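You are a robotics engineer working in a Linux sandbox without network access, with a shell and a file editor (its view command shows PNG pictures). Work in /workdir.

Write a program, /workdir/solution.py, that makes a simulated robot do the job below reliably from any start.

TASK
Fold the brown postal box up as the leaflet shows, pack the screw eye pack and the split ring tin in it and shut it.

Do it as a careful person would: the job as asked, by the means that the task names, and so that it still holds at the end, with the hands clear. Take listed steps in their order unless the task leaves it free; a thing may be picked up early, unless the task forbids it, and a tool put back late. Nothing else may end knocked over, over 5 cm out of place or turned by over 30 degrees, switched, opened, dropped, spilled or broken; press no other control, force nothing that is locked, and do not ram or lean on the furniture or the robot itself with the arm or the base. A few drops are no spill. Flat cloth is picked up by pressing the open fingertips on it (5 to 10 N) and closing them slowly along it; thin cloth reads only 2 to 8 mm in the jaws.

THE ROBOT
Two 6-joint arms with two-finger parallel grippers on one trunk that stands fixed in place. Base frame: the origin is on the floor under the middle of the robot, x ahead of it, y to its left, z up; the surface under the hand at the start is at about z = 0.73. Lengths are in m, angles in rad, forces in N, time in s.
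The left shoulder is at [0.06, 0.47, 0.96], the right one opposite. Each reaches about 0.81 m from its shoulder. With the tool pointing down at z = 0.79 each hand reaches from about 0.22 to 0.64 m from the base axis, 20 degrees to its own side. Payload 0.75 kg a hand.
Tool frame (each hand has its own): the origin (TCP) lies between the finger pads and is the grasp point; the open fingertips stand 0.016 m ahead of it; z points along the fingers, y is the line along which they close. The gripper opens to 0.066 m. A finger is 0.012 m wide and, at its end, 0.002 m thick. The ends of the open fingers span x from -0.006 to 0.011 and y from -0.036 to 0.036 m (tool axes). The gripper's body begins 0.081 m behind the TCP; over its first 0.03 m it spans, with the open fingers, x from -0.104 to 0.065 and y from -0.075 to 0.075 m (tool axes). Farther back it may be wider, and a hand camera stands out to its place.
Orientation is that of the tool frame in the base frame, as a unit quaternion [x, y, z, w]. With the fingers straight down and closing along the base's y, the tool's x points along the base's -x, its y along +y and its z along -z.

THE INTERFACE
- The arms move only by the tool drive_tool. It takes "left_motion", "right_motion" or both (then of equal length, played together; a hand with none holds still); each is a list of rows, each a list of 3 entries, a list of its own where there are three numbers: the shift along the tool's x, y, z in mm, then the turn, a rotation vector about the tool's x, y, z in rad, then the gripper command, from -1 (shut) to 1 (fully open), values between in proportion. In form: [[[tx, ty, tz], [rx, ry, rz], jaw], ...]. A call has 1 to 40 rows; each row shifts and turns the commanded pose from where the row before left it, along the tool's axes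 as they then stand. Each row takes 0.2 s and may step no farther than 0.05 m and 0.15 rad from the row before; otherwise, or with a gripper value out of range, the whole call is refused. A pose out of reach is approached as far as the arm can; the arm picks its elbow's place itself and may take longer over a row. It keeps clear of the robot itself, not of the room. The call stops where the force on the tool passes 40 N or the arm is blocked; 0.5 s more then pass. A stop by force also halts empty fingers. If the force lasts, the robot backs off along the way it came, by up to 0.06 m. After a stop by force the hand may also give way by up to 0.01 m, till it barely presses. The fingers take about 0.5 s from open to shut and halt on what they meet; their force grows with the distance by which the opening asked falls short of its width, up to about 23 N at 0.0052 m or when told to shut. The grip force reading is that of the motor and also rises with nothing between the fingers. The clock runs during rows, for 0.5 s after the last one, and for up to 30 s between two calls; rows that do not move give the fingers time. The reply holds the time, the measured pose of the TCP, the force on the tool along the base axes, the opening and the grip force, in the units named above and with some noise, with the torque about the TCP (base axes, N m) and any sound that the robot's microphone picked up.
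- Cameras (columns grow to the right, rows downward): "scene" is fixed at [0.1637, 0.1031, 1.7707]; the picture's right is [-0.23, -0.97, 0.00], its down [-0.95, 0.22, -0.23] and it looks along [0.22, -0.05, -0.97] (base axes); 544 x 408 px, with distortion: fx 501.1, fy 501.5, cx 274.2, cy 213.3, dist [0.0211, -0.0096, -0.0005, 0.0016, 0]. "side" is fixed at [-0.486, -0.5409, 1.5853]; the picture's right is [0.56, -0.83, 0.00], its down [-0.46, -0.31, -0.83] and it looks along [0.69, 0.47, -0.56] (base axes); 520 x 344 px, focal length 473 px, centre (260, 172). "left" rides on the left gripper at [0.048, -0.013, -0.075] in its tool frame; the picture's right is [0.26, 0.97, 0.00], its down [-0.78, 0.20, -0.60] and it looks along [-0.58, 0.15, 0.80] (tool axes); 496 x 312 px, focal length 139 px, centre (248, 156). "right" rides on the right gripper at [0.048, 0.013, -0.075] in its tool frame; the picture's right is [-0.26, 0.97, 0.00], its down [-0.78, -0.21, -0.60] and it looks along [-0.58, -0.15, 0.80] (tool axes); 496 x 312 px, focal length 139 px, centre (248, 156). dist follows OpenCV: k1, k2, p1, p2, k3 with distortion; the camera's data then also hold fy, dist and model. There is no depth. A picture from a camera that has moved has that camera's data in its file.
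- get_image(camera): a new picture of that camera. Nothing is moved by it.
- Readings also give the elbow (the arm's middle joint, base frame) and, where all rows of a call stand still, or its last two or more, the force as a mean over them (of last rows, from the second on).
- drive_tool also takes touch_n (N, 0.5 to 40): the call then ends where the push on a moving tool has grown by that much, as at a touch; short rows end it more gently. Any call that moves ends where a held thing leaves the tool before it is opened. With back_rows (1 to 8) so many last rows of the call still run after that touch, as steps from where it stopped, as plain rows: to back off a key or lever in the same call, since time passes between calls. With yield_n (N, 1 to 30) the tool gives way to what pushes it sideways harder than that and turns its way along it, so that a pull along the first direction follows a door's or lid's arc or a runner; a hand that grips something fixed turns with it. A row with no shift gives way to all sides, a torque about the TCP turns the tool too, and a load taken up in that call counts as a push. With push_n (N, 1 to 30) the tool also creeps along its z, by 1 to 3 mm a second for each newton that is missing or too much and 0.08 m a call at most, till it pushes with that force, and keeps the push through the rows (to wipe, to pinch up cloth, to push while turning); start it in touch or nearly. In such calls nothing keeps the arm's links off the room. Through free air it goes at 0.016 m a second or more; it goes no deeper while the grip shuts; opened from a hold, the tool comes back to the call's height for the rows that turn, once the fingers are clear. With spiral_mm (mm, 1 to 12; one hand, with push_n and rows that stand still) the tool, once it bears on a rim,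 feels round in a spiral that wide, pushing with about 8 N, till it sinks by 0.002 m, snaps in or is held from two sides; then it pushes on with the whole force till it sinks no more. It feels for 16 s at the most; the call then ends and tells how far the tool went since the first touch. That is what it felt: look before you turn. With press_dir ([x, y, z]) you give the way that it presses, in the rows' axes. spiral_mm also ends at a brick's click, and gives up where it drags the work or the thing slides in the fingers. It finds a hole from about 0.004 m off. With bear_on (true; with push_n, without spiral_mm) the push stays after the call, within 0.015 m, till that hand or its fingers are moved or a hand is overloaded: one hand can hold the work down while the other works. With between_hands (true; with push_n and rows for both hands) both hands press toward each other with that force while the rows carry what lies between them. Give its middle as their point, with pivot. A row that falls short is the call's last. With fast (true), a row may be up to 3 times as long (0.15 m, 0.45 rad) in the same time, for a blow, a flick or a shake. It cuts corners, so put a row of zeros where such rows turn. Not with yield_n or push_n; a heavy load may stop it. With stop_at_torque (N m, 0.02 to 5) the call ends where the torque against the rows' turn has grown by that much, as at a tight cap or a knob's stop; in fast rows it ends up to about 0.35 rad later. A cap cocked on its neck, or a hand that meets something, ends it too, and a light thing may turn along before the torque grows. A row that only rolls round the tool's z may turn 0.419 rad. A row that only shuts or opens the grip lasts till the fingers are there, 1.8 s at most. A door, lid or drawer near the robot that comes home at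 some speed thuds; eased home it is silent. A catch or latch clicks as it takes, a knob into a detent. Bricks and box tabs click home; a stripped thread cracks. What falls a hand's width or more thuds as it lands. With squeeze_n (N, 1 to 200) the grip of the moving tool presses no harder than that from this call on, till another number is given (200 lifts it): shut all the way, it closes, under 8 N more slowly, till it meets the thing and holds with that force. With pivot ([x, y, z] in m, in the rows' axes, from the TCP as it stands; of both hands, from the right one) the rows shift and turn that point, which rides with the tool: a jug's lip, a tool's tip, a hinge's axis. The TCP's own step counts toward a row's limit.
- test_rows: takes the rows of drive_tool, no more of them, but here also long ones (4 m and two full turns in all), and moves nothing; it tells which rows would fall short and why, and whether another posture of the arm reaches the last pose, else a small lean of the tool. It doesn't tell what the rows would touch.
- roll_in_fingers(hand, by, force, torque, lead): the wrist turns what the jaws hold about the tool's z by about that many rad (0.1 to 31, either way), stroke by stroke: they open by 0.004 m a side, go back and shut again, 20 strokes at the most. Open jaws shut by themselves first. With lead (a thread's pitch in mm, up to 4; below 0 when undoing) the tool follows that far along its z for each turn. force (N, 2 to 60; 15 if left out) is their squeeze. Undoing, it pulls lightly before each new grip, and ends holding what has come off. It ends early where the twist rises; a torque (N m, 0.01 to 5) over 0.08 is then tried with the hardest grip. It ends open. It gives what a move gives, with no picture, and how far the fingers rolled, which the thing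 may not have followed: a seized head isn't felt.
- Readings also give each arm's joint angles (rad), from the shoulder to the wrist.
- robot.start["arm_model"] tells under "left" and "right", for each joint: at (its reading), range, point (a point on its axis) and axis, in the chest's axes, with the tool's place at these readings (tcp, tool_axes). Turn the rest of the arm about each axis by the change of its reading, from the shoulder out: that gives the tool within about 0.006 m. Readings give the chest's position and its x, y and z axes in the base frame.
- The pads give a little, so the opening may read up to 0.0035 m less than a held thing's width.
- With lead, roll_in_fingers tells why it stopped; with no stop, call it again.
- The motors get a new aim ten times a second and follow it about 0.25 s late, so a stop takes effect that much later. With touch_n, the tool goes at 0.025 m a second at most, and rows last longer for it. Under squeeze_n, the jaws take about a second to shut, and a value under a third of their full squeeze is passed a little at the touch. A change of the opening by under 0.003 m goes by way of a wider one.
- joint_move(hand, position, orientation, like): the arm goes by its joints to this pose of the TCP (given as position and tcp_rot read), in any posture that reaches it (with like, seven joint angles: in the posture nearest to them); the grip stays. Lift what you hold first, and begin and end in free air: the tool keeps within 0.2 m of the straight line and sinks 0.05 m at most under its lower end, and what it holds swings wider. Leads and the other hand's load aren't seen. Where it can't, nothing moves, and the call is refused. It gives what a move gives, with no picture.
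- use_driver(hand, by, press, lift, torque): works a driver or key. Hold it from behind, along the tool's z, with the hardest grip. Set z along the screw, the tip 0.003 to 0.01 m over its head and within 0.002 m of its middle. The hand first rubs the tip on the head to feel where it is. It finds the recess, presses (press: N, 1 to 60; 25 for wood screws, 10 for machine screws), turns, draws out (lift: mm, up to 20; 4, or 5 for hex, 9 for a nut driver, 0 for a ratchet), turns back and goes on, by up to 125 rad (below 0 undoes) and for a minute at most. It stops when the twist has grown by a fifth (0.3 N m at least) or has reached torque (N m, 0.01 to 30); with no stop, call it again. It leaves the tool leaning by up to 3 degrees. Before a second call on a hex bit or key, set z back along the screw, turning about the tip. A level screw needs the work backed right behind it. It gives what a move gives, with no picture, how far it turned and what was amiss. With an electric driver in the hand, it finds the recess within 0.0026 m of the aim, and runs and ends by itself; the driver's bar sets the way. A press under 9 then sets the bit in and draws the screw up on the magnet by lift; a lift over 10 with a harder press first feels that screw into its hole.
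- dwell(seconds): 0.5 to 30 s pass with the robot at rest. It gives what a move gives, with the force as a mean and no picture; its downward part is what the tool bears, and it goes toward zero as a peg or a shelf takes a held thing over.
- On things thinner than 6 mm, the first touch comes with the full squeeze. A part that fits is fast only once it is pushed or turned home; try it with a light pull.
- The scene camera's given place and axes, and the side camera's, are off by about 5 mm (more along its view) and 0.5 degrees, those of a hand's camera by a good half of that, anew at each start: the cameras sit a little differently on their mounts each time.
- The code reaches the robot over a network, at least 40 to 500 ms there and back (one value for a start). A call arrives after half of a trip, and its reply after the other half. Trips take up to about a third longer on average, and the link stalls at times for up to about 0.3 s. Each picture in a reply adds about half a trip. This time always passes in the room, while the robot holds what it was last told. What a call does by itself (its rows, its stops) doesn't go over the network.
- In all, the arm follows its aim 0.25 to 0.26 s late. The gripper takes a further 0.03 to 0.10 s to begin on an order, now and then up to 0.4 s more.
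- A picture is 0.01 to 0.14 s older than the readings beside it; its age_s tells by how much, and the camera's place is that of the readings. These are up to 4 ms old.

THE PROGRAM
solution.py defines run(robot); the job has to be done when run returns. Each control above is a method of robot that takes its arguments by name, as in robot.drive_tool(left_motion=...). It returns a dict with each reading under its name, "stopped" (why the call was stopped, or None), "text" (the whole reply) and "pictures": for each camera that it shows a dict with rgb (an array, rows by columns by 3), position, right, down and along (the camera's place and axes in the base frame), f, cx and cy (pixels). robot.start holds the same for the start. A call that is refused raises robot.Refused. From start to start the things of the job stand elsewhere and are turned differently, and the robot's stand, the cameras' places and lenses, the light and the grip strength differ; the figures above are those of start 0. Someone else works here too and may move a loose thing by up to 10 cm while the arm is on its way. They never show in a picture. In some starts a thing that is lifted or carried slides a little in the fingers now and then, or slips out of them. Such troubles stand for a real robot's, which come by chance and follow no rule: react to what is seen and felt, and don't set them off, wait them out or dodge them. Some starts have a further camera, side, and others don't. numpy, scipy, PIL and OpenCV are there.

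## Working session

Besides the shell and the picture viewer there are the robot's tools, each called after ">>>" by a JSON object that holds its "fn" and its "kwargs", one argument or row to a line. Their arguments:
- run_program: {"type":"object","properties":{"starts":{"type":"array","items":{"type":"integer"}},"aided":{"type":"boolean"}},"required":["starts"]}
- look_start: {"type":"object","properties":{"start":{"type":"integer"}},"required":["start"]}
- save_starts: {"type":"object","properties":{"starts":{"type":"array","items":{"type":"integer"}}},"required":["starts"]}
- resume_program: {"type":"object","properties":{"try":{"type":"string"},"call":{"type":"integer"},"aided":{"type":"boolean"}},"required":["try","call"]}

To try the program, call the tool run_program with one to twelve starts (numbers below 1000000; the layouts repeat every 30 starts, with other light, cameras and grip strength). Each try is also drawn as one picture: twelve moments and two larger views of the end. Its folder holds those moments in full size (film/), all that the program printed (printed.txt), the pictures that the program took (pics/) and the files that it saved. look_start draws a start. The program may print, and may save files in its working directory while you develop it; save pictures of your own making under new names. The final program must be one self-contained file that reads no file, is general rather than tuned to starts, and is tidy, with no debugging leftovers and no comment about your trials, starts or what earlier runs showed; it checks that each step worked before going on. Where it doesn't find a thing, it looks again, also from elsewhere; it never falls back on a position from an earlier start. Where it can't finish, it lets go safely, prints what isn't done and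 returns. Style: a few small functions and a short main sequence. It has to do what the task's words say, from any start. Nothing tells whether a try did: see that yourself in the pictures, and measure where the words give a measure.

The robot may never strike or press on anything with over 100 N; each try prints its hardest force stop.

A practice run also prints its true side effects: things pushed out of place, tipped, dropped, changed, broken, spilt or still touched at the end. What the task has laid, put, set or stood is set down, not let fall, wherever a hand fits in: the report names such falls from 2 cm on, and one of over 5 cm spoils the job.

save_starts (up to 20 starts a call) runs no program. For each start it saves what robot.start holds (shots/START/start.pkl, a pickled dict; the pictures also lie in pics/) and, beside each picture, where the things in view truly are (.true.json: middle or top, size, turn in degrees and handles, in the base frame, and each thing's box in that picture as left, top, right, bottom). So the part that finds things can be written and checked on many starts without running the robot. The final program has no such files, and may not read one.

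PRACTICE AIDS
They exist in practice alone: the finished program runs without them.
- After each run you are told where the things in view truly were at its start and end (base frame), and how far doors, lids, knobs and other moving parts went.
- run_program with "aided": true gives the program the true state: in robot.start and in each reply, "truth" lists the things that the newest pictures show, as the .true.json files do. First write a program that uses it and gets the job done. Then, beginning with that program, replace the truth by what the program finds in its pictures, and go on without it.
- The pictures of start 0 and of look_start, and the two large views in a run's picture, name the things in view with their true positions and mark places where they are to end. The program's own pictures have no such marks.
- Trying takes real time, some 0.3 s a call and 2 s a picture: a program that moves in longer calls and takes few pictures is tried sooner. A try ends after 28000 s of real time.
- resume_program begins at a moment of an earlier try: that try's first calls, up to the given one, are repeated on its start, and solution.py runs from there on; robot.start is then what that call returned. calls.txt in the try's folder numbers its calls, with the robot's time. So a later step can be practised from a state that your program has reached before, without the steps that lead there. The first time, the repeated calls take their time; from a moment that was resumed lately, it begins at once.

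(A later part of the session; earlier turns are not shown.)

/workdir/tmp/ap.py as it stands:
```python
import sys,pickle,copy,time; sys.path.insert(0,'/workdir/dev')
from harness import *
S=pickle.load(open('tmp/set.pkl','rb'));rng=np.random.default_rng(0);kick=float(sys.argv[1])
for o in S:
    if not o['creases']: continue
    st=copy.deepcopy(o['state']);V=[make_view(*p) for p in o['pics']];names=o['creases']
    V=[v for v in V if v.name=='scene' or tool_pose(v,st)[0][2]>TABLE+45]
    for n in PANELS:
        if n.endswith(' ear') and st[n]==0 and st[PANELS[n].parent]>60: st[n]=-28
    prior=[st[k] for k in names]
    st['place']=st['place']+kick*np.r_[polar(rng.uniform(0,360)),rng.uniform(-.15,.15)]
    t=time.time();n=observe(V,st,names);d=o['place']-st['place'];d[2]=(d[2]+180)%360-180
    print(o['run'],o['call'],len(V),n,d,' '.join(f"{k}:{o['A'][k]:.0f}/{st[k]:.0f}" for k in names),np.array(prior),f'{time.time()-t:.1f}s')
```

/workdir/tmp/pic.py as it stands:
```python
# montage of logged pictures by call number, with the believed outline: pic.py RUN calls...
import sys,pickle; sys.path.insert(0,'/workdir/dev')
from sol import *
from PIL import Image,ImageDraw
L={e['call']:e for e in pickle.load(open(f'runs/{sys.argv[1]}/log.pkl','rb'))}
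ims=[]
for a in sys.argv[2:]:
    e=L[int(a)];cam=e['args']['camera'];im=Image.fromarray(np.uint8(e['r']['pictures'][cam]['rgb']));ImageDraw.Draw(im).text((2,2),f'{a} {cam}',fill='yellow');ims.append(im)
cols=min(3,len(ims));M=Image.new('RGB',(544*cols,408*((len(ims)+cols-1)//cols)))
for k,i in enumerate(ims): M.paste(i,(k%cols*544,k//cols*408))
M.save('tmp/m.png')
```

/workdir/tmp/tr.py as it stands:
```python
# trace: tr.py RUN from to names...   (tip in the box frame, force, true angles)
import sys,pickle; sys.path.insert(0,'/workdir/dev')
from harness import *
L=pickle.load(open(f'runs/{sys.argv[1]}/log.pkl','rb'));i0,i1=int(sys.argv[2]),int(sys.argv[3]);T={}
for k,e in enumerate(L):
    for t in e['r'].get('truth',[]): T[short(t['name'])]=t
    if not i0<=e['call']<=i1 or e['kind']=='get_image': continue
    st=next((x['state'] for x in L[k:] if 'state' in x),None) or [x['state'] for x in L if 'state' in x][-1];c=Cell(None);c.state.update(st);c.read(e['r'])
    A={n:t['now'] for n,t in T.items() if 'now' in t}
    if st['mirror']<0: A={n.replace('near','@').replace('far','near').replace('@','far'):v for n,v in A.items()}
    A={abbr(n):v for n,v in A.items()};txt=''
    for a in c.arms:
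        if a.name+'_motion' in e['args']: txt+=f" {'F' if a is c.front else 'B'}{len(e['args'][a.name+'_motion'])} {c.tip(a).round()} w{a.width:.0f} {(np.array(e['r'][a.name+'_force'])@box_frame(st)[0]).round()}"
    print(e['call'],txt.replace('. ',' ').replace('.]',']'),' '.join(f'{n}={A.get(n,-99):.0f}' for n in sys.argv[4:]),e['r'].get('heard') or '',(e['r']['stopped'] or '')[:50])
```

```bash
cd /workdir
for s in 21 0 14 17; do echo "== $s"; cut -c1-130 runs/048_start$s/log.txt | sed -n '/^\[3\]/,$p' | grep -v '^\[\|MARK [45]' | head -24; done
```

```text
== 21
  look 66 [377.  47. 182.] off [-5.  -5.3  0.9] 
  look 72 [370.  49. 184.] off [-4.9 -4.7  1.1] fs=12/14
  look 86 [371.  49. 184.] off [-4.8 -4.4  1. ] fs=90/90 ffe=-34 fbe=-34
  look 96 [422.  -2. 175.] off [-4.3 -6.2  0.6] 
  look 102 [428.  -2. 172.] off [-4.4 -6.5  0.6] ns=9/10
  look 116 [428.  -3. 172.] off [-4.5 -6.5  0.6] ns=90/90 nfe=-33 nbe=-33
  look 126 [397.  18. 178.] off [-4.6 -5.6  1.1] 
  look 136 [386.  20. 179.] off [-5.  -5.8  1.1] 
  look 168 [386.  19. 179.] off [-4.4 -5.9  1.2] ns=82 nbe=90/87 fs=82 fbe=86/87
MARK 6 call 168 t 328
  look 202 [387.  20. 179.] off [-4.2 -5.5  0.4] ns=91 nfe=87/87 fs=92 ffe=86/87
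MARK 7 call 202 t 423
  look 208 [386.  19. 179.] off [-3.9 -6.   0.4] fw=1/0
  look 213 [386.  19. 179.] off [-3.9 -6.5  1.3] fw=1/-1
  look 218 [386.  19. 179.] off [-4.2 -5.3  1.3] fw=1/-0
  look 223 [386.  18. 179.] off [-3.7 -6.4  1.3] fw=1/0
  look 228 [385.  17. 179.] off [-4.5 -5.9  1. ] fw=1/-0
  look 234 [385.  17. 179.] off [-5.  -5.9  1.2] fw=1/3 wt=-1/-2 iw=-1/-4
  TROUBLE the front wall does not come off the table
  look 240 [385.  16. 179.] off [-4.8 -6.4  1.1] fw=1/3
  look 245 [385.  16. 179.] off [-4.4 -6.4  1.1] fw=22/27 wt=6 fs=89
  ! 247 stopped in row 28 (left hand): the force on the tool passed its limit at 42 N (the readings are from after the stop); the 
  look 254 [385.  20. 179.] off [-4.7 -4.6  1.1] fw=44/54 wt=47/-7 iw=8/57
  TROUBLE stopped in row 28 (left hand): the force on the tool passed its limit at 42 N (the readings are from after the stop); th
== 0
  look 73 [377.  49. 176.] off [ 2.  -4.2  0.4] 
  look 83 [375.  51. 179.] off [ 1.1 -4.1  1. ] 
  look 89 [368.  53. 180.] off [ 0.6 -4.   0.6] fs=11/10
  look 103 [368.  53. 181.] off [ 1.3 -3.8  0.4] fs=88/90 ffe=-18 fbe=-18
  look 113 [417.   1. 175.] off [ 0.7 -4.5  0.6] 
  look 119 [422.   1. 173.] off [ 1.2 -3.6  0.4] ns=7/7
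  look 124 [424.   1. 171.] off [ 1.9 -3.8  0.6] ns=26/24
  look 138 [425.  -0. 172.] off [ 1.3 -4.1  0.3] ns=91/84 nfe=-35 nbe=-35
  look 148 [397.  18. 178.] off [ 0.9 -5.1  0.5] 
  look 158 [385.  22. 180.] off [ 1.  -4.8  0.4] 
  look 190 [385.  22. 180.] off [ 1.2 -4.   0.4] ns=82 nbe=88/87 fs=80 fbe=86/87
MARK 6 call 190 t 397
  look 224 [383.  21. 180.] off [ 0.4 -4.7  0.2] ns=92 nfe=87/87 fs=89 ffe=87/87
MARK 7 call 224 t 495
  look 230 [384.  20. 180.] off [ 0.6 -5.   0.4] fw=1/0
  look 235 [383.  19. 180.] off [ 0.5 -4.8  0.4] fw=1/1
  look 240 [383.  19. 180.] off [ 0.4 -4.9  0.3] fw=21/24 wt=8
  ! 242 stopped in row 27 (left hand): the force on the tool passed its limit at 41 N (the readings are from after the stop); the 
  look 249 [385.  13. 179.] off [ 0.8 -4.4  0.5] fw=44/48 wt=49/4 iw=7/51
  TROUBLE stopped in row 27 (left hand): the force on the tool passed its limit at 41 N (the readings are from after the stop); th
  look 261 [384.  17. 180.] off [ 1.1 -4.2  0.5] fw=35/39 wt=49/-3 iw=7/57
  TROUBLE the front wall stands at 39 degrees
  look 273 [384.  22. 180.] off [ 1.1 -4.4  0.3] fw=33/36 wt=48/-2 iw=7/57
  TROUBLE the front wall stands at 36 degrees
== 14
  look 66 [379. -48. 356.] off [ 5.   0.1 -0. ] 
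  look 76 [379. -48. 358.] off [ 4.9  0.2 -0.1] 
  look 82 [370. -50. 356.] off [4.  0.8 0.5] fs=8/11
  look 96 [370. -50. 356.] off [ 4.9 -0.  -0.2] fs=88/90 ffe=-19 fbe=-19
  look 106 [421.  -1. 365.] off [ 4.9  1.2 -0.3] 
  look 112 [425.  -1. 368.] off [2.6 2.  0.1] ns=6/7
  look 117 [427.   0. 369.] off [4.1 1.3 0.1] ns=26/24
  look 131 [428.   3. 368.] off [ 4.4  1.1 -0.5] ns=92/90 nfe=-37 nbe=-37
  look 141 [399. -17. 363.] off [5.2 0.9 0.2] 
  look 151 [387. -22. 361.] off [4.8 1.2 0.3] 
  look 183 [386. -23. 361.] off [3.8 0.9 0.4] ns=82 nbe=88/87 fs=81 fbe=87/87
MARK 6 call 183 t 421
  look 217 [386. -23. 361.] off [4.4 0.4 0.4] ns=92 nfe=87/87 fs=89 ffe=87/87
MARK 7 call 217 t 526
  look 223 [386. -22. 361.] off [3.6 0.3 0.3] fw=1/1
  look 228 [386. -22. 361.] off [ 3.5 -0.4  0.3] fw=20/24 wt=8
  look 239 [386. -22. 361.] off [3.8 0.5 0.4] fw=50/54 wt=46/-3 iw=47/95
  TROUBLE the front wall stands at 54 degrees
  ! 242 stopped in row 27 (right hand): the force on the tool passed its limit at 42 N (the readings are from after the stop); the
  look 249 [390.  -8. 361.] off [ 4.5  0.1 -0.2] fw=38/41 wt=46/-2 iw=47/95
  TROUBLE stopped in row 27 (right hand): the force on the tool passed its limit at 42 N (the readings are from after the stop); t
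  look 259 [390.  -8. 361.] off [ 4.8  0.1 -0.1] 
  look 269 [390.  -8. 361.] off [ 4.7  0.2 -0.2] 
  look 279 [389.  -8. 361.] off [ 4.5  0.4 -0.1] 
== 17
  look 66 [387.  30. 179.] off [ 7.2 -3.6  0.9] 
  look 76 [377.  49. 180.] off [ 8.3 -4.2  1.1] 
  look 82 [371.  50. 181.] off [ 8.6 -4.1  1.2] fs=13/13
  look 96 [371.  51. 181.] off [ 7.5 -3.6  1. ] fs=88/90 ffe=-18 fbe=-18
  look 106 [419.   1. 176.] off [ 7.  -4.7  1.4] 
  look 112 [423.  -1. 174.] off [ 7.9 -4.4  1.5] ns=27/23
  look 126 [422.  -2. 175.] off [ 7.  -4.3  1.1] ns=91/84 nfe=-36 nbe=-36
  look 136 [395.  17. 179.] off [ 6.6 -4.3  1.1] 
  look 146 [385.  21. 180.] off [ 6.2 -4.3  1.4] 
  look 178 [384.  21. 180.] off [ 5.3 -4.4  1.2] ns=80 nbe=87/87 fs=83 fbe=86/87
MARK 6 call 178 t 392
  look 212 [386.  20. 179.] off [ 7.  -4.3  1. ] ns=92 nfe=88/87 fs=89 ffe=86/87
MARK 7 call 212 t 494
  look 218 [386.  19. 179.] off [ 6.7 -4.7  0.8] fw=20/24 wt=8
  ! 220 stopped in row 30 (left hand): the force on the tool passed its limit at 47 N (the readings are from after the stop); the 
  look 227 [387.   9. 178.] off [ 7.4 -4.2  1.6] fw=43/42 wt=10/3 iw=1/10
  TROUBLE stopped in row 30 (left hand): the force on the tool passed its limit at 47 N (the readings are from after the stop); th
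  look 237 [389.  26. 184.] off [ 7.  -4.5  1.3] fw=15 wt=6
  look 247 [390.  24. 183.] off [ 7.4 -5.3  1. ] 
  look 259 [390.  24. 183.] off [ 7.4 -5.2  1.1] fw=14/14 wt=6/-3 iw=-1/8
  TROUBLE the front wall stands at 14 degrees
  look 271 [404. -45. 181.] off [ 5.5 -4.9  0.8] fw=29/30 wt=18/2 iw=2/19 ns=85 fs=79
  TROUBLE the front wall stands at 30 degrees
```

```bash
cd /workdir && ls && wc -l src/*.py
```

```text
dev
pics
runs
shots
solution.py
src
start0
tmp
  176 src/a_model.py
  297 src/b_vision.py
  202 src/c_motion.py
   51 src/d_setup.py
   47 src/e_drag.py
  122 src/f_fold.py
   27 src/g_roll.py
   41 src/h_lid.py
  110 src/i_items.py
  162 src/j_job.py
 1235 total
```

```bash
cd /workdir && cat src/a_model.py src/b_vision.py
```

```text
"""Fold a postal box from its flat blank, pack two things in it and shut it.

Lengths are in mm. The box frame lies on the table under the middle of the box's base: X points
toward the robot, Y toward the lid, Z up. It is mirrored where the lid lies to the left, so that
the same moves serve with the hands' parts exchanged.
"""
from collections import namedtuple
from contextlib import suppress

import cv2
import numpy as np
from scipy.ndimage import map_coordinates
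from scipy.optimize import least_squares
from scipy.spatial.transform import Rotation

X, Y, Z = np.eye(3)
TABLE = 730.0


class Failed(Exception):
    """A step of the job could not be done."""


def unit(v):
    return np.asarray(v, float) / np.linalg.norm(v)


def rot(v):
    return cv2.Rodrigues(np.asarray(v, float))[0]


def rotvec(R):
    return Rotation.from_matrix(R).as_rotvec()


def axes(along, across):
    """Tool axes with z along one direction and y as near as may be to the other."""
    z = unit(along)
    y = unit(across - z * np.dot(across, z))
    return np.column_stack([np.cross(y, z), y, z])


def polar(degrees):
    return np.array([np.cos(np.radians(degrees)), np.sin(np.radians(degrees))])


# ---------------------------------------------------------------------------------- the arms

SIDE = {"left": 1, "right": -1}
UPPER_ARM, FOREARM, HAND = np.array([60.0, 0, 300]), 300.0, 199.7
FLANGE = np.array([[0, 0, 1.0], [0, 1, 0], [-1, 0, 0]])
LIMITS = np.array([[-3.05, -1.81, 0.04, -3.05, -1.83, -3.05], [3.05, 1.22, 3.1, 3.05, 2.19, 3.05]])
SOFTNESS = np.array([13, 3.4, 3.4, 12, 16, 40]) * 1e-6  # rad per N mm
TIP = np.array([3.0, 0, 16])


def shoulder(side):
    return np.array([60.0, 470 * side, 960])


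def chain(side, q):
    """The tool's place and axes, and a point and the direction of each joint's axis."""
    waist = rot(-side * q[0] * Z)
    upper = waist @ rot(q[1] * Y)
    fore = upper @ rot((q[2] - np.pi / 2) * Y)
    rolled = fore @ rot(-side * q[3] * X)
    R = rolled @ rot(q[4] * Y) @ rot(-side * q[5] * X) @ FLANGE
    elbow = shoulder(side) + upper @ UPPER_ARM
    wrist = elbow + FOREARM * fore[:, 0]
    points = [shoulder(side)] * 2 + [elbow] + [wrist] * 3
    turns = [-side * Z, waist[:, 1], waist[:, 1], -side * fore[:, 0], rolled[:, 1], -side * R[:, 2]]
    return wrist + HAND * R[:, 2], R, np.array(points), np.array(turns)


def forward(side, q):
    return chain(side, q)[:2]


def inverse(side, p, R):
    """The joint angles that give this pose, with the elbow up and the wrist bent down."""
    w = p - HAND * R[:, 2] - shoulder(side)
    upper, crank = np.linalg.norm(UPPER_ARM), np.arctan2(UPPER_ARM[0], UPPER_ARM[2])
    cosine = (w @ w - upper ** 2 - FOREARM ** 2) / (2 * upper * FOREARM)
    if abs(cosine) > 1:
        raise Failed(f"a hand cannot reach {p.round()}")
    heading, bend = np.arctan2(w[1], w[0]), np.arccos(cosine)
    lift = np.arctan2(np.hypot(w[0], w[1]), w[2]) - crank
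    lift -= np.arctan2(FOREARM * np.sin(bend), upper + FOREARM * cosine)
    M = (rot(heading * Z) @ rot((lift + bend + crank - np.pi / 2) * Y)).T @ R @ FLANGE.T
    q = np.array([-side * heading, lift, bend + crank, -side * np.arctan2(M[1, 0], -M[2, 0]),
                  np.arccos(np.clip(M[0, 0], -1, 1)), -side * np.arctan2(M[0, 1], M[0, 2])])
    if (q < LIMITS[0]).any() or (q > LIMITS[1]).any():
        raise Failed(f"a hand cannot take its pose at {p.round()}")
    return q


def friction_band(side, q):
    """How far each joint rests from its command after turning up and after turning down."""
    _, R, points, _ = chain(side, q)
    out = unit((points[3] - points[0]) * [1, 1, 0])
    load = (points[3] + points[2] / 2 - 1.5 * points[0] + 80 * R[:, 2]) @ out / 1000
    return (np.array([-5, 21 * load - 4.4, -1, -1, 0, -2]) / 1000,
            np.array([5, 60 * load, 12.5, 1, 6, 2]) / 1000)


def give(side, q, force):
    """How far each joint yields when the tool exerts this force."""
    p, _, points, turns = chain(side, q)
    return SOFTNESS * (np.cross(turns, p - points) @ force)


# ----------------------------------------------------------------------------------- the box

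CARD = 3.0
Panel = namedtuple("Panel", "parent hinge out rim normals")


def panel(parent, hinge, out, corners):
    """A piece of card that points `out` from a crease `hinge` away from the base's middle."""
    corners = np.array(corners, float)
    rim, normals = [], []
    for a, b in zip(corners, np.roll(corners, -1, 0)):
        count = max(2, int(np.linalg.norm(b - a) / 5))
        normal = unit([b[1] - a[1], a[0] - b[0], 0])
        normal *= np.sign(normal[:2] @ (a - corners.mean(0)))
        rim += [[*point, 0] for point in np.linspace(a, b, count + 1)[:-1]]
        normals += [normal] * count
    return Panel(parent, hinge * out + CARD / 2 * Z, out, np.array(rim), np.array(normals))


def strip(y0, half0, y1, half1):
    return [(half0, y0), (half1, y1), (-half1, y1), (-half0, y0)]


def blank():
    """The panels of the flat blank, each after the one that it hangs on."""
    side = np.array([(96.5, -63), (155.4, -63), (155.4, 63), (96.5, 63)])
    ear = np.array([(99, 63), (153.5, 63), (153.5, 103.2), (143.4, 123.2), (99, 123.2)])
    wing = np.array([(91.5, 132.8), (106.1, 136.1), (119.5, 147.9), (132, 166.1), (142.9, 187.8),
                     (142.9, 222), (91.5, 242.5)])
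    panels = {
        "base": panel(None, 0, X, strip(-66.5, 96.5, 66.5, 96.5)),
        "front wall": panel("base", 66.5, -Y, strip(-66.5, 96.5, -125.5, 96.5)),
        "wall top": panel("front wall", 125.5, -Y, strip(-125.5, 93.7, -132, 93.7)),
        "inner wall": panel("wall top", 132, -Y, strip(-132, 93.7, -189.6, 90.8)),
        "back wall": panel("base", 66.5, Y, strip(66.5, 96.5, 126, 96.5)),
        "lid": panel("back wall", 126, Y, strip(126, 91.5, 248.5, 91.5)),
        "flap": panel("lid", 248.5, Y, strip(248.5, 87.3, 299.4, 75.4))}
    for name, s in (("near", 1), ("far", -1)):
        panels[f"{name} side"] = panel("base", 96.5, s * X, side * [s, 1])
        panels[f"{name} front ear"] = panel(f"{name} side", 63, -Y, ear * [s, -1])
        panels[f"{name} back ear"] = panel(f"{name} side", 63, Y, ear * [s, 1])
        panels[f"{name} wing"] = panel("lid", 91.5, s * X, wing * [s, 1])
    return panels


PANELS = blank()


def box_frame(state):
    """Axes and origin of the box frame."""
    x, y, turn = state["place"]
    return rot(np.radians(turn) * Z) * [state["mirror"], 1, 1], np.array([x, y, TABLE])


def panel_poses(state):
    """For each panel, the rotation and shift that take it from the flat blank to where it is."""
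    poses = {"base": box_frame(state)}
    for name, part in PANELS.items():
        if part.parent:
            R, t = poses[part.parent]
            fold = rot(np.radians(state[name]) * np.array([part.out[1], -part.out[0], 0]))
            poses[name] = R @ fold, t + R @ (part.hinge - fold @ part.hinge)
    return poses


# ------------------------------------------------------------------------------ the pictures
# The state is a dict: "place" (x, y, turn) and "mirror" of the box, each crease's angle under its
# panel's name, "scene" (that camera's shift and turn) and, for each hand, the errors of its six
# joint readings followed by the shift and turn of its camera on the mount.

View = namedtuple("View", "name rgb cardness focal centre origin axes joints")
Edges = namedtuple("Edges", "view owners points normals pixels")
ARM_SPREAD = np.array([0.03, 0.02, 0.02, 0.06, 0.06, 0.06, 2, 2, 3, 0.005, 0.005, 0.005])
SCENE_SPREAD = np.array([4, 4, 8, 0.008, 0.008, 0.008])
FINGER = np.array([(19.08, 53.52, -35), (7.88, 33.33, 16.42), (-1.72, 32.86, 15.16),
                   (-18.65, 37.25, -35)])


def make_view(name, picture, joints=None):
    """An undistorted picture with its camera; a hand camera's place is in the tool frame."""
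    rgb, focal = np.asarray(picture["rgb"], np.float32), picture["f"]
    if "dist" in picture:
        lens = [np.array([[focal, 0, picture["cx"]], [0, fy, picture["cy"]], [0, 0, 1]])
                for fy in (picture["fy"], focal)]
        rgb = cv2.undistort(rgb, lens[0], np.array(picture["dist"], float), None, lens[1])
    if name in SIDE:
        origin = np.array([48.0, -13 * SIDE[name], -75])
        frame = axes([-0.577, 0.153 * SIDE[name], 0.802], [0.2565 * SIDE[name], 0.9665, 0])
        frame = np.column_stack([frame[:, 1], -frame[:, 0], frame[:, 2]])
    else:
        origin = 1000 * np.array(picture["position"])
        frame = np.column_stack([picture[k] for k in ("right", "down", "along")])
    cardness = np.clip((redness(rgb) - 0.03) * 10, -1, 1) * (rgb.max(-1) > 45)
    centre = np.array([picture["cx"], picture["cy"]]) - 0.5
    return View(name, rgb, cardness, focal, centre, origin, frame, joints)


def redness(rgb):
    """Above zero on brown card, below zero on the green table."""
    return (rgb[..., 0] - rgb[..., 1]) / (rgb.max(-1) + 10)


def tool_pose(view, state):
    return forward(SIDE[view.name], view.joints + state[view.name][:6])


def camera(view, state):
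    error = state[view.name][-6:]
    origin, frame = view.origin + error[:3], rot(error[3:]) @ view.axes
    if view.name in SIDE:
        p, R = tool_pose(view, state)
        return p + R @ origin, R @ frame
    return origin, frame


def project(view, state, points):
    """Pixels of these points; those behind the camera go far off the picture."""
    origin, frame = camera(view, state)
    d = (points - origin) @ frame
    return view.centre + view.focal * d[..., :2] / np.maximum(d[..., 2:], 2)


def sample(image, pixels, outside=0.0):
    at = [pixels[..., 1], pixels[..., 0]]
    if image.ndim == 3:
        return np.stack([sample(layer, pixels, outside) for layer in np.moveaxis(image, 2, 0)], -1)
    return map_coordinates(image, at, order=1, cval=outside)


RIM = np.vstack([part.rim for part in PANELS.values()])
RIM_NORMALS = np.vstack([part.normals for part in PANELS.values()])
RIM_OWNERS = np.repeat(np.arange(len(PANELS)), [len(part.rim) for part in PANELS.values()])


def placed(poses, owners, points):
    """Points of the flat blank, moved along with the panels that own them."""
    R, t = (np.array(part)[owners] for part in zip(*poses.values()))
    return np.einsum("nij,...nj->...ni", R, points) + t


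def silhouette(view, state):
    """The pixels that the box would cover."""
    mask = np.zeros(view.cardness.shape, np.float32)
    faces = placed(panel_poses(state), RIM_OWNERS, np.stack([RIM, RIM + CARD * Z]))
    pixels = np.round(16 * project(view, state, faces)).astype(np.int32)
    for owner in range(len(PANELS)):
        hull = cv2.convexHull(pixels[:, RIM_OWNERS == owner].reshape(-1, 2))
        cv2.fillConvexPoly(mask, hull, 1.0, shift=4)
    return mask


def overlap(views, state):
    """How well the box as believed covers card and spares the table, in pixels."""
    return sum(float((silhouette(view, state) * view.cardness).sum()) for view in views)


def choose(views, state, options):
    """Adopt whichever of these changes to the state fits the pictures best."""
    state.update(max(options, key=lambda option: overlap(views, {**state, **option})))


def find_steps(view, level, pixels, normals, reach):
    """Where `level` falls most steeply along each normal, and the colours before and after."""
    along = np.arange(-reach - 3, reach + 3.1, 0.5)
    colours = sample(view.rgb, pixels[:, None] + normals[:, None] * along[:, None])
    values, rows = level(colours), np.arange(len(pixels))[:, None]
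    best = (values[:, 4:-8] - values[:, 8:-4]).argmax(1)
    window = best[:, None] + np.arange(13)
    values, colours = values[rows, window], colours[rows, window]
    share = np.clip((values - values[:, -1:]) / (values[:, :1] - values[:, -1:] + 1e-6), 0, 1)
    offset = along[best] + 0.5 * (share.sum(1) - 0.5)
    return pixels + normals * offset[:, None], colours[:, 0], colours[:, -1]


def picture_normals(view, state, points, tangents, outward):
    """Pixels of edge points, and the edges' normals in the picture on the outward side."""
    pixels = project(view, state, points)
    run = project(view, state, tangents) - pixels
    normals = run[..., ::-1] * [1, -1] / (np.linalg.norm(run, axis=-1, keepdims=True) + 1e-9)
    sign = np.sign(((project(view, state, outward) - pixels) * normals).sum(-1, keepdims=True))
    return pixels, normals * sign


def card_edges(view, state, reach):
    """Points of the box's outline, matched with steps from card to table in the picture."""
    poses = panel_poses(state)
    pixels, normals = picture_normals(view, state, *placed(poses, RIM_OWNERS, np.stack(
        [RIM, RIM + np.cross(Z, RIM_NORMALS), RIM + RIM_NORMALS])))
    upper = project(view, state, placed(poses, RIM_OWNERS, RIM + CARD * Z))
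    raised = ((upper - pixels) * normals).sum(1, keepdims=True) > 0
    pixels, points = np.where(raised, upper, pixels), RIM + raised * CARD * Z
    free = sample(silhouette(view, state), pixels + 3 * normals, 1.0) == 0
    found, inside, outside = find_steps(view, lambda c: c[..., 0] - c[..., 1], pixels, normals, reach)
    good = (free & (redness(inside) > 0.07) & (redness(outside) < 0.02) & (inside.max(1) > 40)
            & (redness(inside) - redness(outside) > 0.15) & (outside.max(1) > 0.35 * inside.max(1)))
    return Edges(view, RIM_OWNERS[good], points[good], normals[good], found[good])


def finger_edges(view, state, reach):
    """Points of the open fingers' outline, matched with steps from dark to bright."""
    spans = ((0.2, 0.92, 14), (0.25, 0.75, 5), (0.06, 0.8, 14))
    rows = [(m * (a + t * (b - a)), m * (b - a) / 100, m * (a + t * (b - a) - FINGER.mean(0)) / 100)
            for m in ([1, 1, 1], [1, -1, 1])
            for a, b, span in zip(FINGER, FINGER[1:], spans) for t in np.linspace(*span)]
    points, tangents, outward = np.moveaxis(rows, 1, 0)
    p, R = tool_pose(view, state)
    pixels, normals = picture_normals(
        view, state, *(p + np.stack([points, points + tangents, points + outward]) @ R.T))
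    found, inside, outside = find_steps(view, lambda c: -c.mean(-1), pixels, normals, reach)
    good = outside.mean(1) > 1.6 * inside.mean(1) + 8
    return Edges(view, None, points[good], normals[good], found[good])


def misfit(matches, state):
    """Distances, in pixels, between the edges as believed and as seen."""
    poses, errors = panel_poses(state), []
    for view, owners, points, normals, pixels in matches:
        if owners is None:
            p, R = tool_pose(view, state)
            points, weight = p + points @ R.T, 2
        else:
            points, weight = placed(poses, owners, points), 1
        errors.append(weight * ((project(view, state, points) - pixels) * normals).sum(1))
    return np.concatenate(errors)


def fit(views, state, spreads, prior=None, reaches=(8, 4, 2), finders=(card_edges,)):
    """Adjust the named parts of the state to the edges seen; returns how many edge points agree."""
    prior = {**state, **(prior or {})}
    mean = np.hstack([prior[name] for name in spreads])
    spread = np.hstack(list(spreads.values()))
    cuts = np.cumsum([np.size(value) for value in spreads.values()])[:-1]

    def unpack(x):
        parts = np.split(mean + x * spread, cuts)
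        return {name: part if len(part) > 1 else part[0] for name, part in zip(spreads, parts)}

    def residuals(x):
        errors = misfit(matches, {**state, **unpack(x)}) / scale
        return np.r_[np.sign(errors) * np.sqrt(np.log1p(errors ** 2)), x]

    x = (np.hstack([state[name] for name in spreads]) - mean) / spread
    for reach in reaches:
        matches = [find(view, state, reach) for view in views for find in finders
                   if find is card_edges or view.name in SIDE]
        scale = max(0.6, reach / 4)
        x = least_squares(residuals, x, max_nfev=12, ftol=1e-4).x
        state.update(unpack(x))
    return int((abs(misfit(matches, state)) < 1).sum())


CELL = 3.0
GRID = np.stack(np.meshgrid(np.arange(90, 780, CELL), np.arange(-660, 660, CELL)), -1)


def from_above(view, state, image, height, outside=0.0):
    """A picture's values on the grid of the table, for things of this height."""
    points = np.dstack([GRID, np.full(GRID.shape[:2], TABLE + height)])
    return sample(image, project(view, state, points), outside)


def stencil(outlines, turn, margin=0):
    """Grid weights that average over these outlines, less the average over a band round them."""
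    half = int((max(np.linalg.norm(o, axis=1).max() for o in outlines) + margin) / CELL) + 2
    inside = np.zeros((2 * half + 1,) * 2, np.float32)
    for outline in outlines:
        cells = np.array(outline)[:, :2] @ rot(np.radians(turn) * Z)[:2, :2].T / CELL + half
        cv2.fillPoly(inside, [np.round(16 * cells).astype(np.int32)], 1.0, shift=4)
    width = 2 * int(margin / CELL) + 1
    band = cv2.dilate(inside, cv2.getStructuringElement(cv2.MORPH_ELLIPSE, (width, width))) - inside
    return inside / inside.sum() - band / max(band.sum(), 1)


def sweep(evidence, weights):
    return cv2.filter2D(evidence, -1, weights, borderType=cv2.BORDER_CONSTANT)


def best_match(scores_at, turns):
    """The highest score over the grid and these turns, and its place (x, y, turn)."""
    on_table = (GRID[..., 0] > 220) & (abs(GRID[..., 1]) < 620)
    turn = max(turns, key=lambda turn: scores_at(turn)[on_table].max())
    scores = scores_at(turn) * on_table
    near = np.linalg.norm(GRID - GRID[np.unravel_index(scores.argmax(), scores.shape)], axis=-1) < 10
    weights = np.maximum(scores[near] - 0.9 * scores.max(), 1e-9)
    return scores.max(), np.r_[np.average(GRID[near], 0, weights), turn]


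def new_state():
    state = {name: 0.0 for name, part in PANELS.items() if part.parent}
    state.update(place=np.zeros(3), mirror=1, scene=np.zeros(6), left=np.zeros(12), right=np.zeros(12))
    return state


def find_blank(views, state):
    """Search the whole table for the flat blank; returns how many edge points agree."""
    evidence = sum(from_above(view, state, view.cardness, CARD) for view in views) / len(views)
    outlines = [part.rim for part in PANELS.values()]
    _, state["place"] = best_match(lambda turn: sweep(evidence, stencil(outlines, turn, 20)), range(0, 360, 4))
    state["mirror"] = 1 if polar(state["place"][2])[0] < 0 else -1
    return fit(views, state, {"place": [20, 20, 5]})


def find_tin(view, state):
    """Score and place of the tin: a disc that is redder or pinker than all round it."""
    red, green, blue = np.moveaxis(view.rgb, 2, 0)
    pinkness = np.clip((red + blue - 2 * green) / (view.rgb.max(-1) + 30), -0.1, 0.3) / 0.4
    evidence = from_above(view, state, pinkness, 9)
    disc = 26 * np.array([polar(angle) for angle in range(0, 360, 15)])
    return best_match(lambda turn: sweep(evidence, stencil([disc], turn, 12)), [0])


def find_pack(view, state):
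    """Score and place of the pack: an orange stripe along one edge of a dark oblong, less the print."""
    yellowness = (view.rgb[..., 1] - view.rgb[..., 2]) / (view.rgb.max(-1) + 10)
    orange = np.clip(np.minimum(6 * (redness(view.rgb) - 0.22), 12 * (yellowness - 0.05)), 0, 1)
    orange, dark = (cv2.morphologyEx(from_above(view, state, image, 17), cv2.MORPH_CLOSE, np.ones((3, 3)))
                    for image in (orange, -np.log(view.rgb.mean(-1) + 10)))

    def scores_at(turn):
        stripe, body, *sides = (stencil([strip(y0, 41, y1, 41)], turn)
                                for y0, y1 in ((-22, -13), (-7, 22), (-40, -28), (32, 44)))
        striped = sweep(orange, stripe) - np.maximum(sweep(orange, body), sweep(orange, sides[0]))
        darker = sweep(dark, body) - np.maximum(*(sweep(dark, side) for side in sides))
        return striped * np.clip(4 * darker, 0, 1)

    return best_match(scores_at, range(0, 360, 4))


def climb(views, state, steps):
    """Shift and turn the box as believed for as long as it covers more card."""
    moves = np.vstack([np.zeros(3), np.diag([1, 1, 0.3]), -np.diag([1, 1, 0.3])])
    for step in steps:
        before = None
        while before is None or (before != state["place"]).any():
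            before = state["place"]
            choose(views, state, [{"place": before + step * move} for move in moves])


def observe(views, state, creases=()):
    """Update the box's place and these creases, which may fall short; returns how many edge points agree."""
    trials = [dict(state), dict(state)]
    climb(views, trials[1], (48, 24, 12))
    for trial in trials * 2:
        for name in creases:
            trial[name] = max(np.linspace(state[name], 0, 16), key=lambda angle: (
                overlap(views, {**trial, name: angle}) + 3 * angle))
        climb(views, trial, (6,))
    choose(views, state, trials)
    low = {name: 6 for name in creases if state[name] < 45}
    return fit(views, state, {"place": [10, 10, 3], **low}, reaches=(10, 5, 3, 2))


def search_round(views, state):
    """Look for the box all round the place where it was."""
    options = []
    for shift in np.ndindex(3, 3, 3):
        trial = {**state, "place": state["place"] + (np.array(shift) - 1) * [80, 80, 25]}
        climb(views, trial, (24, 12))
        options.append({"place": trial["place"]})
    choose(views, state, options)
```

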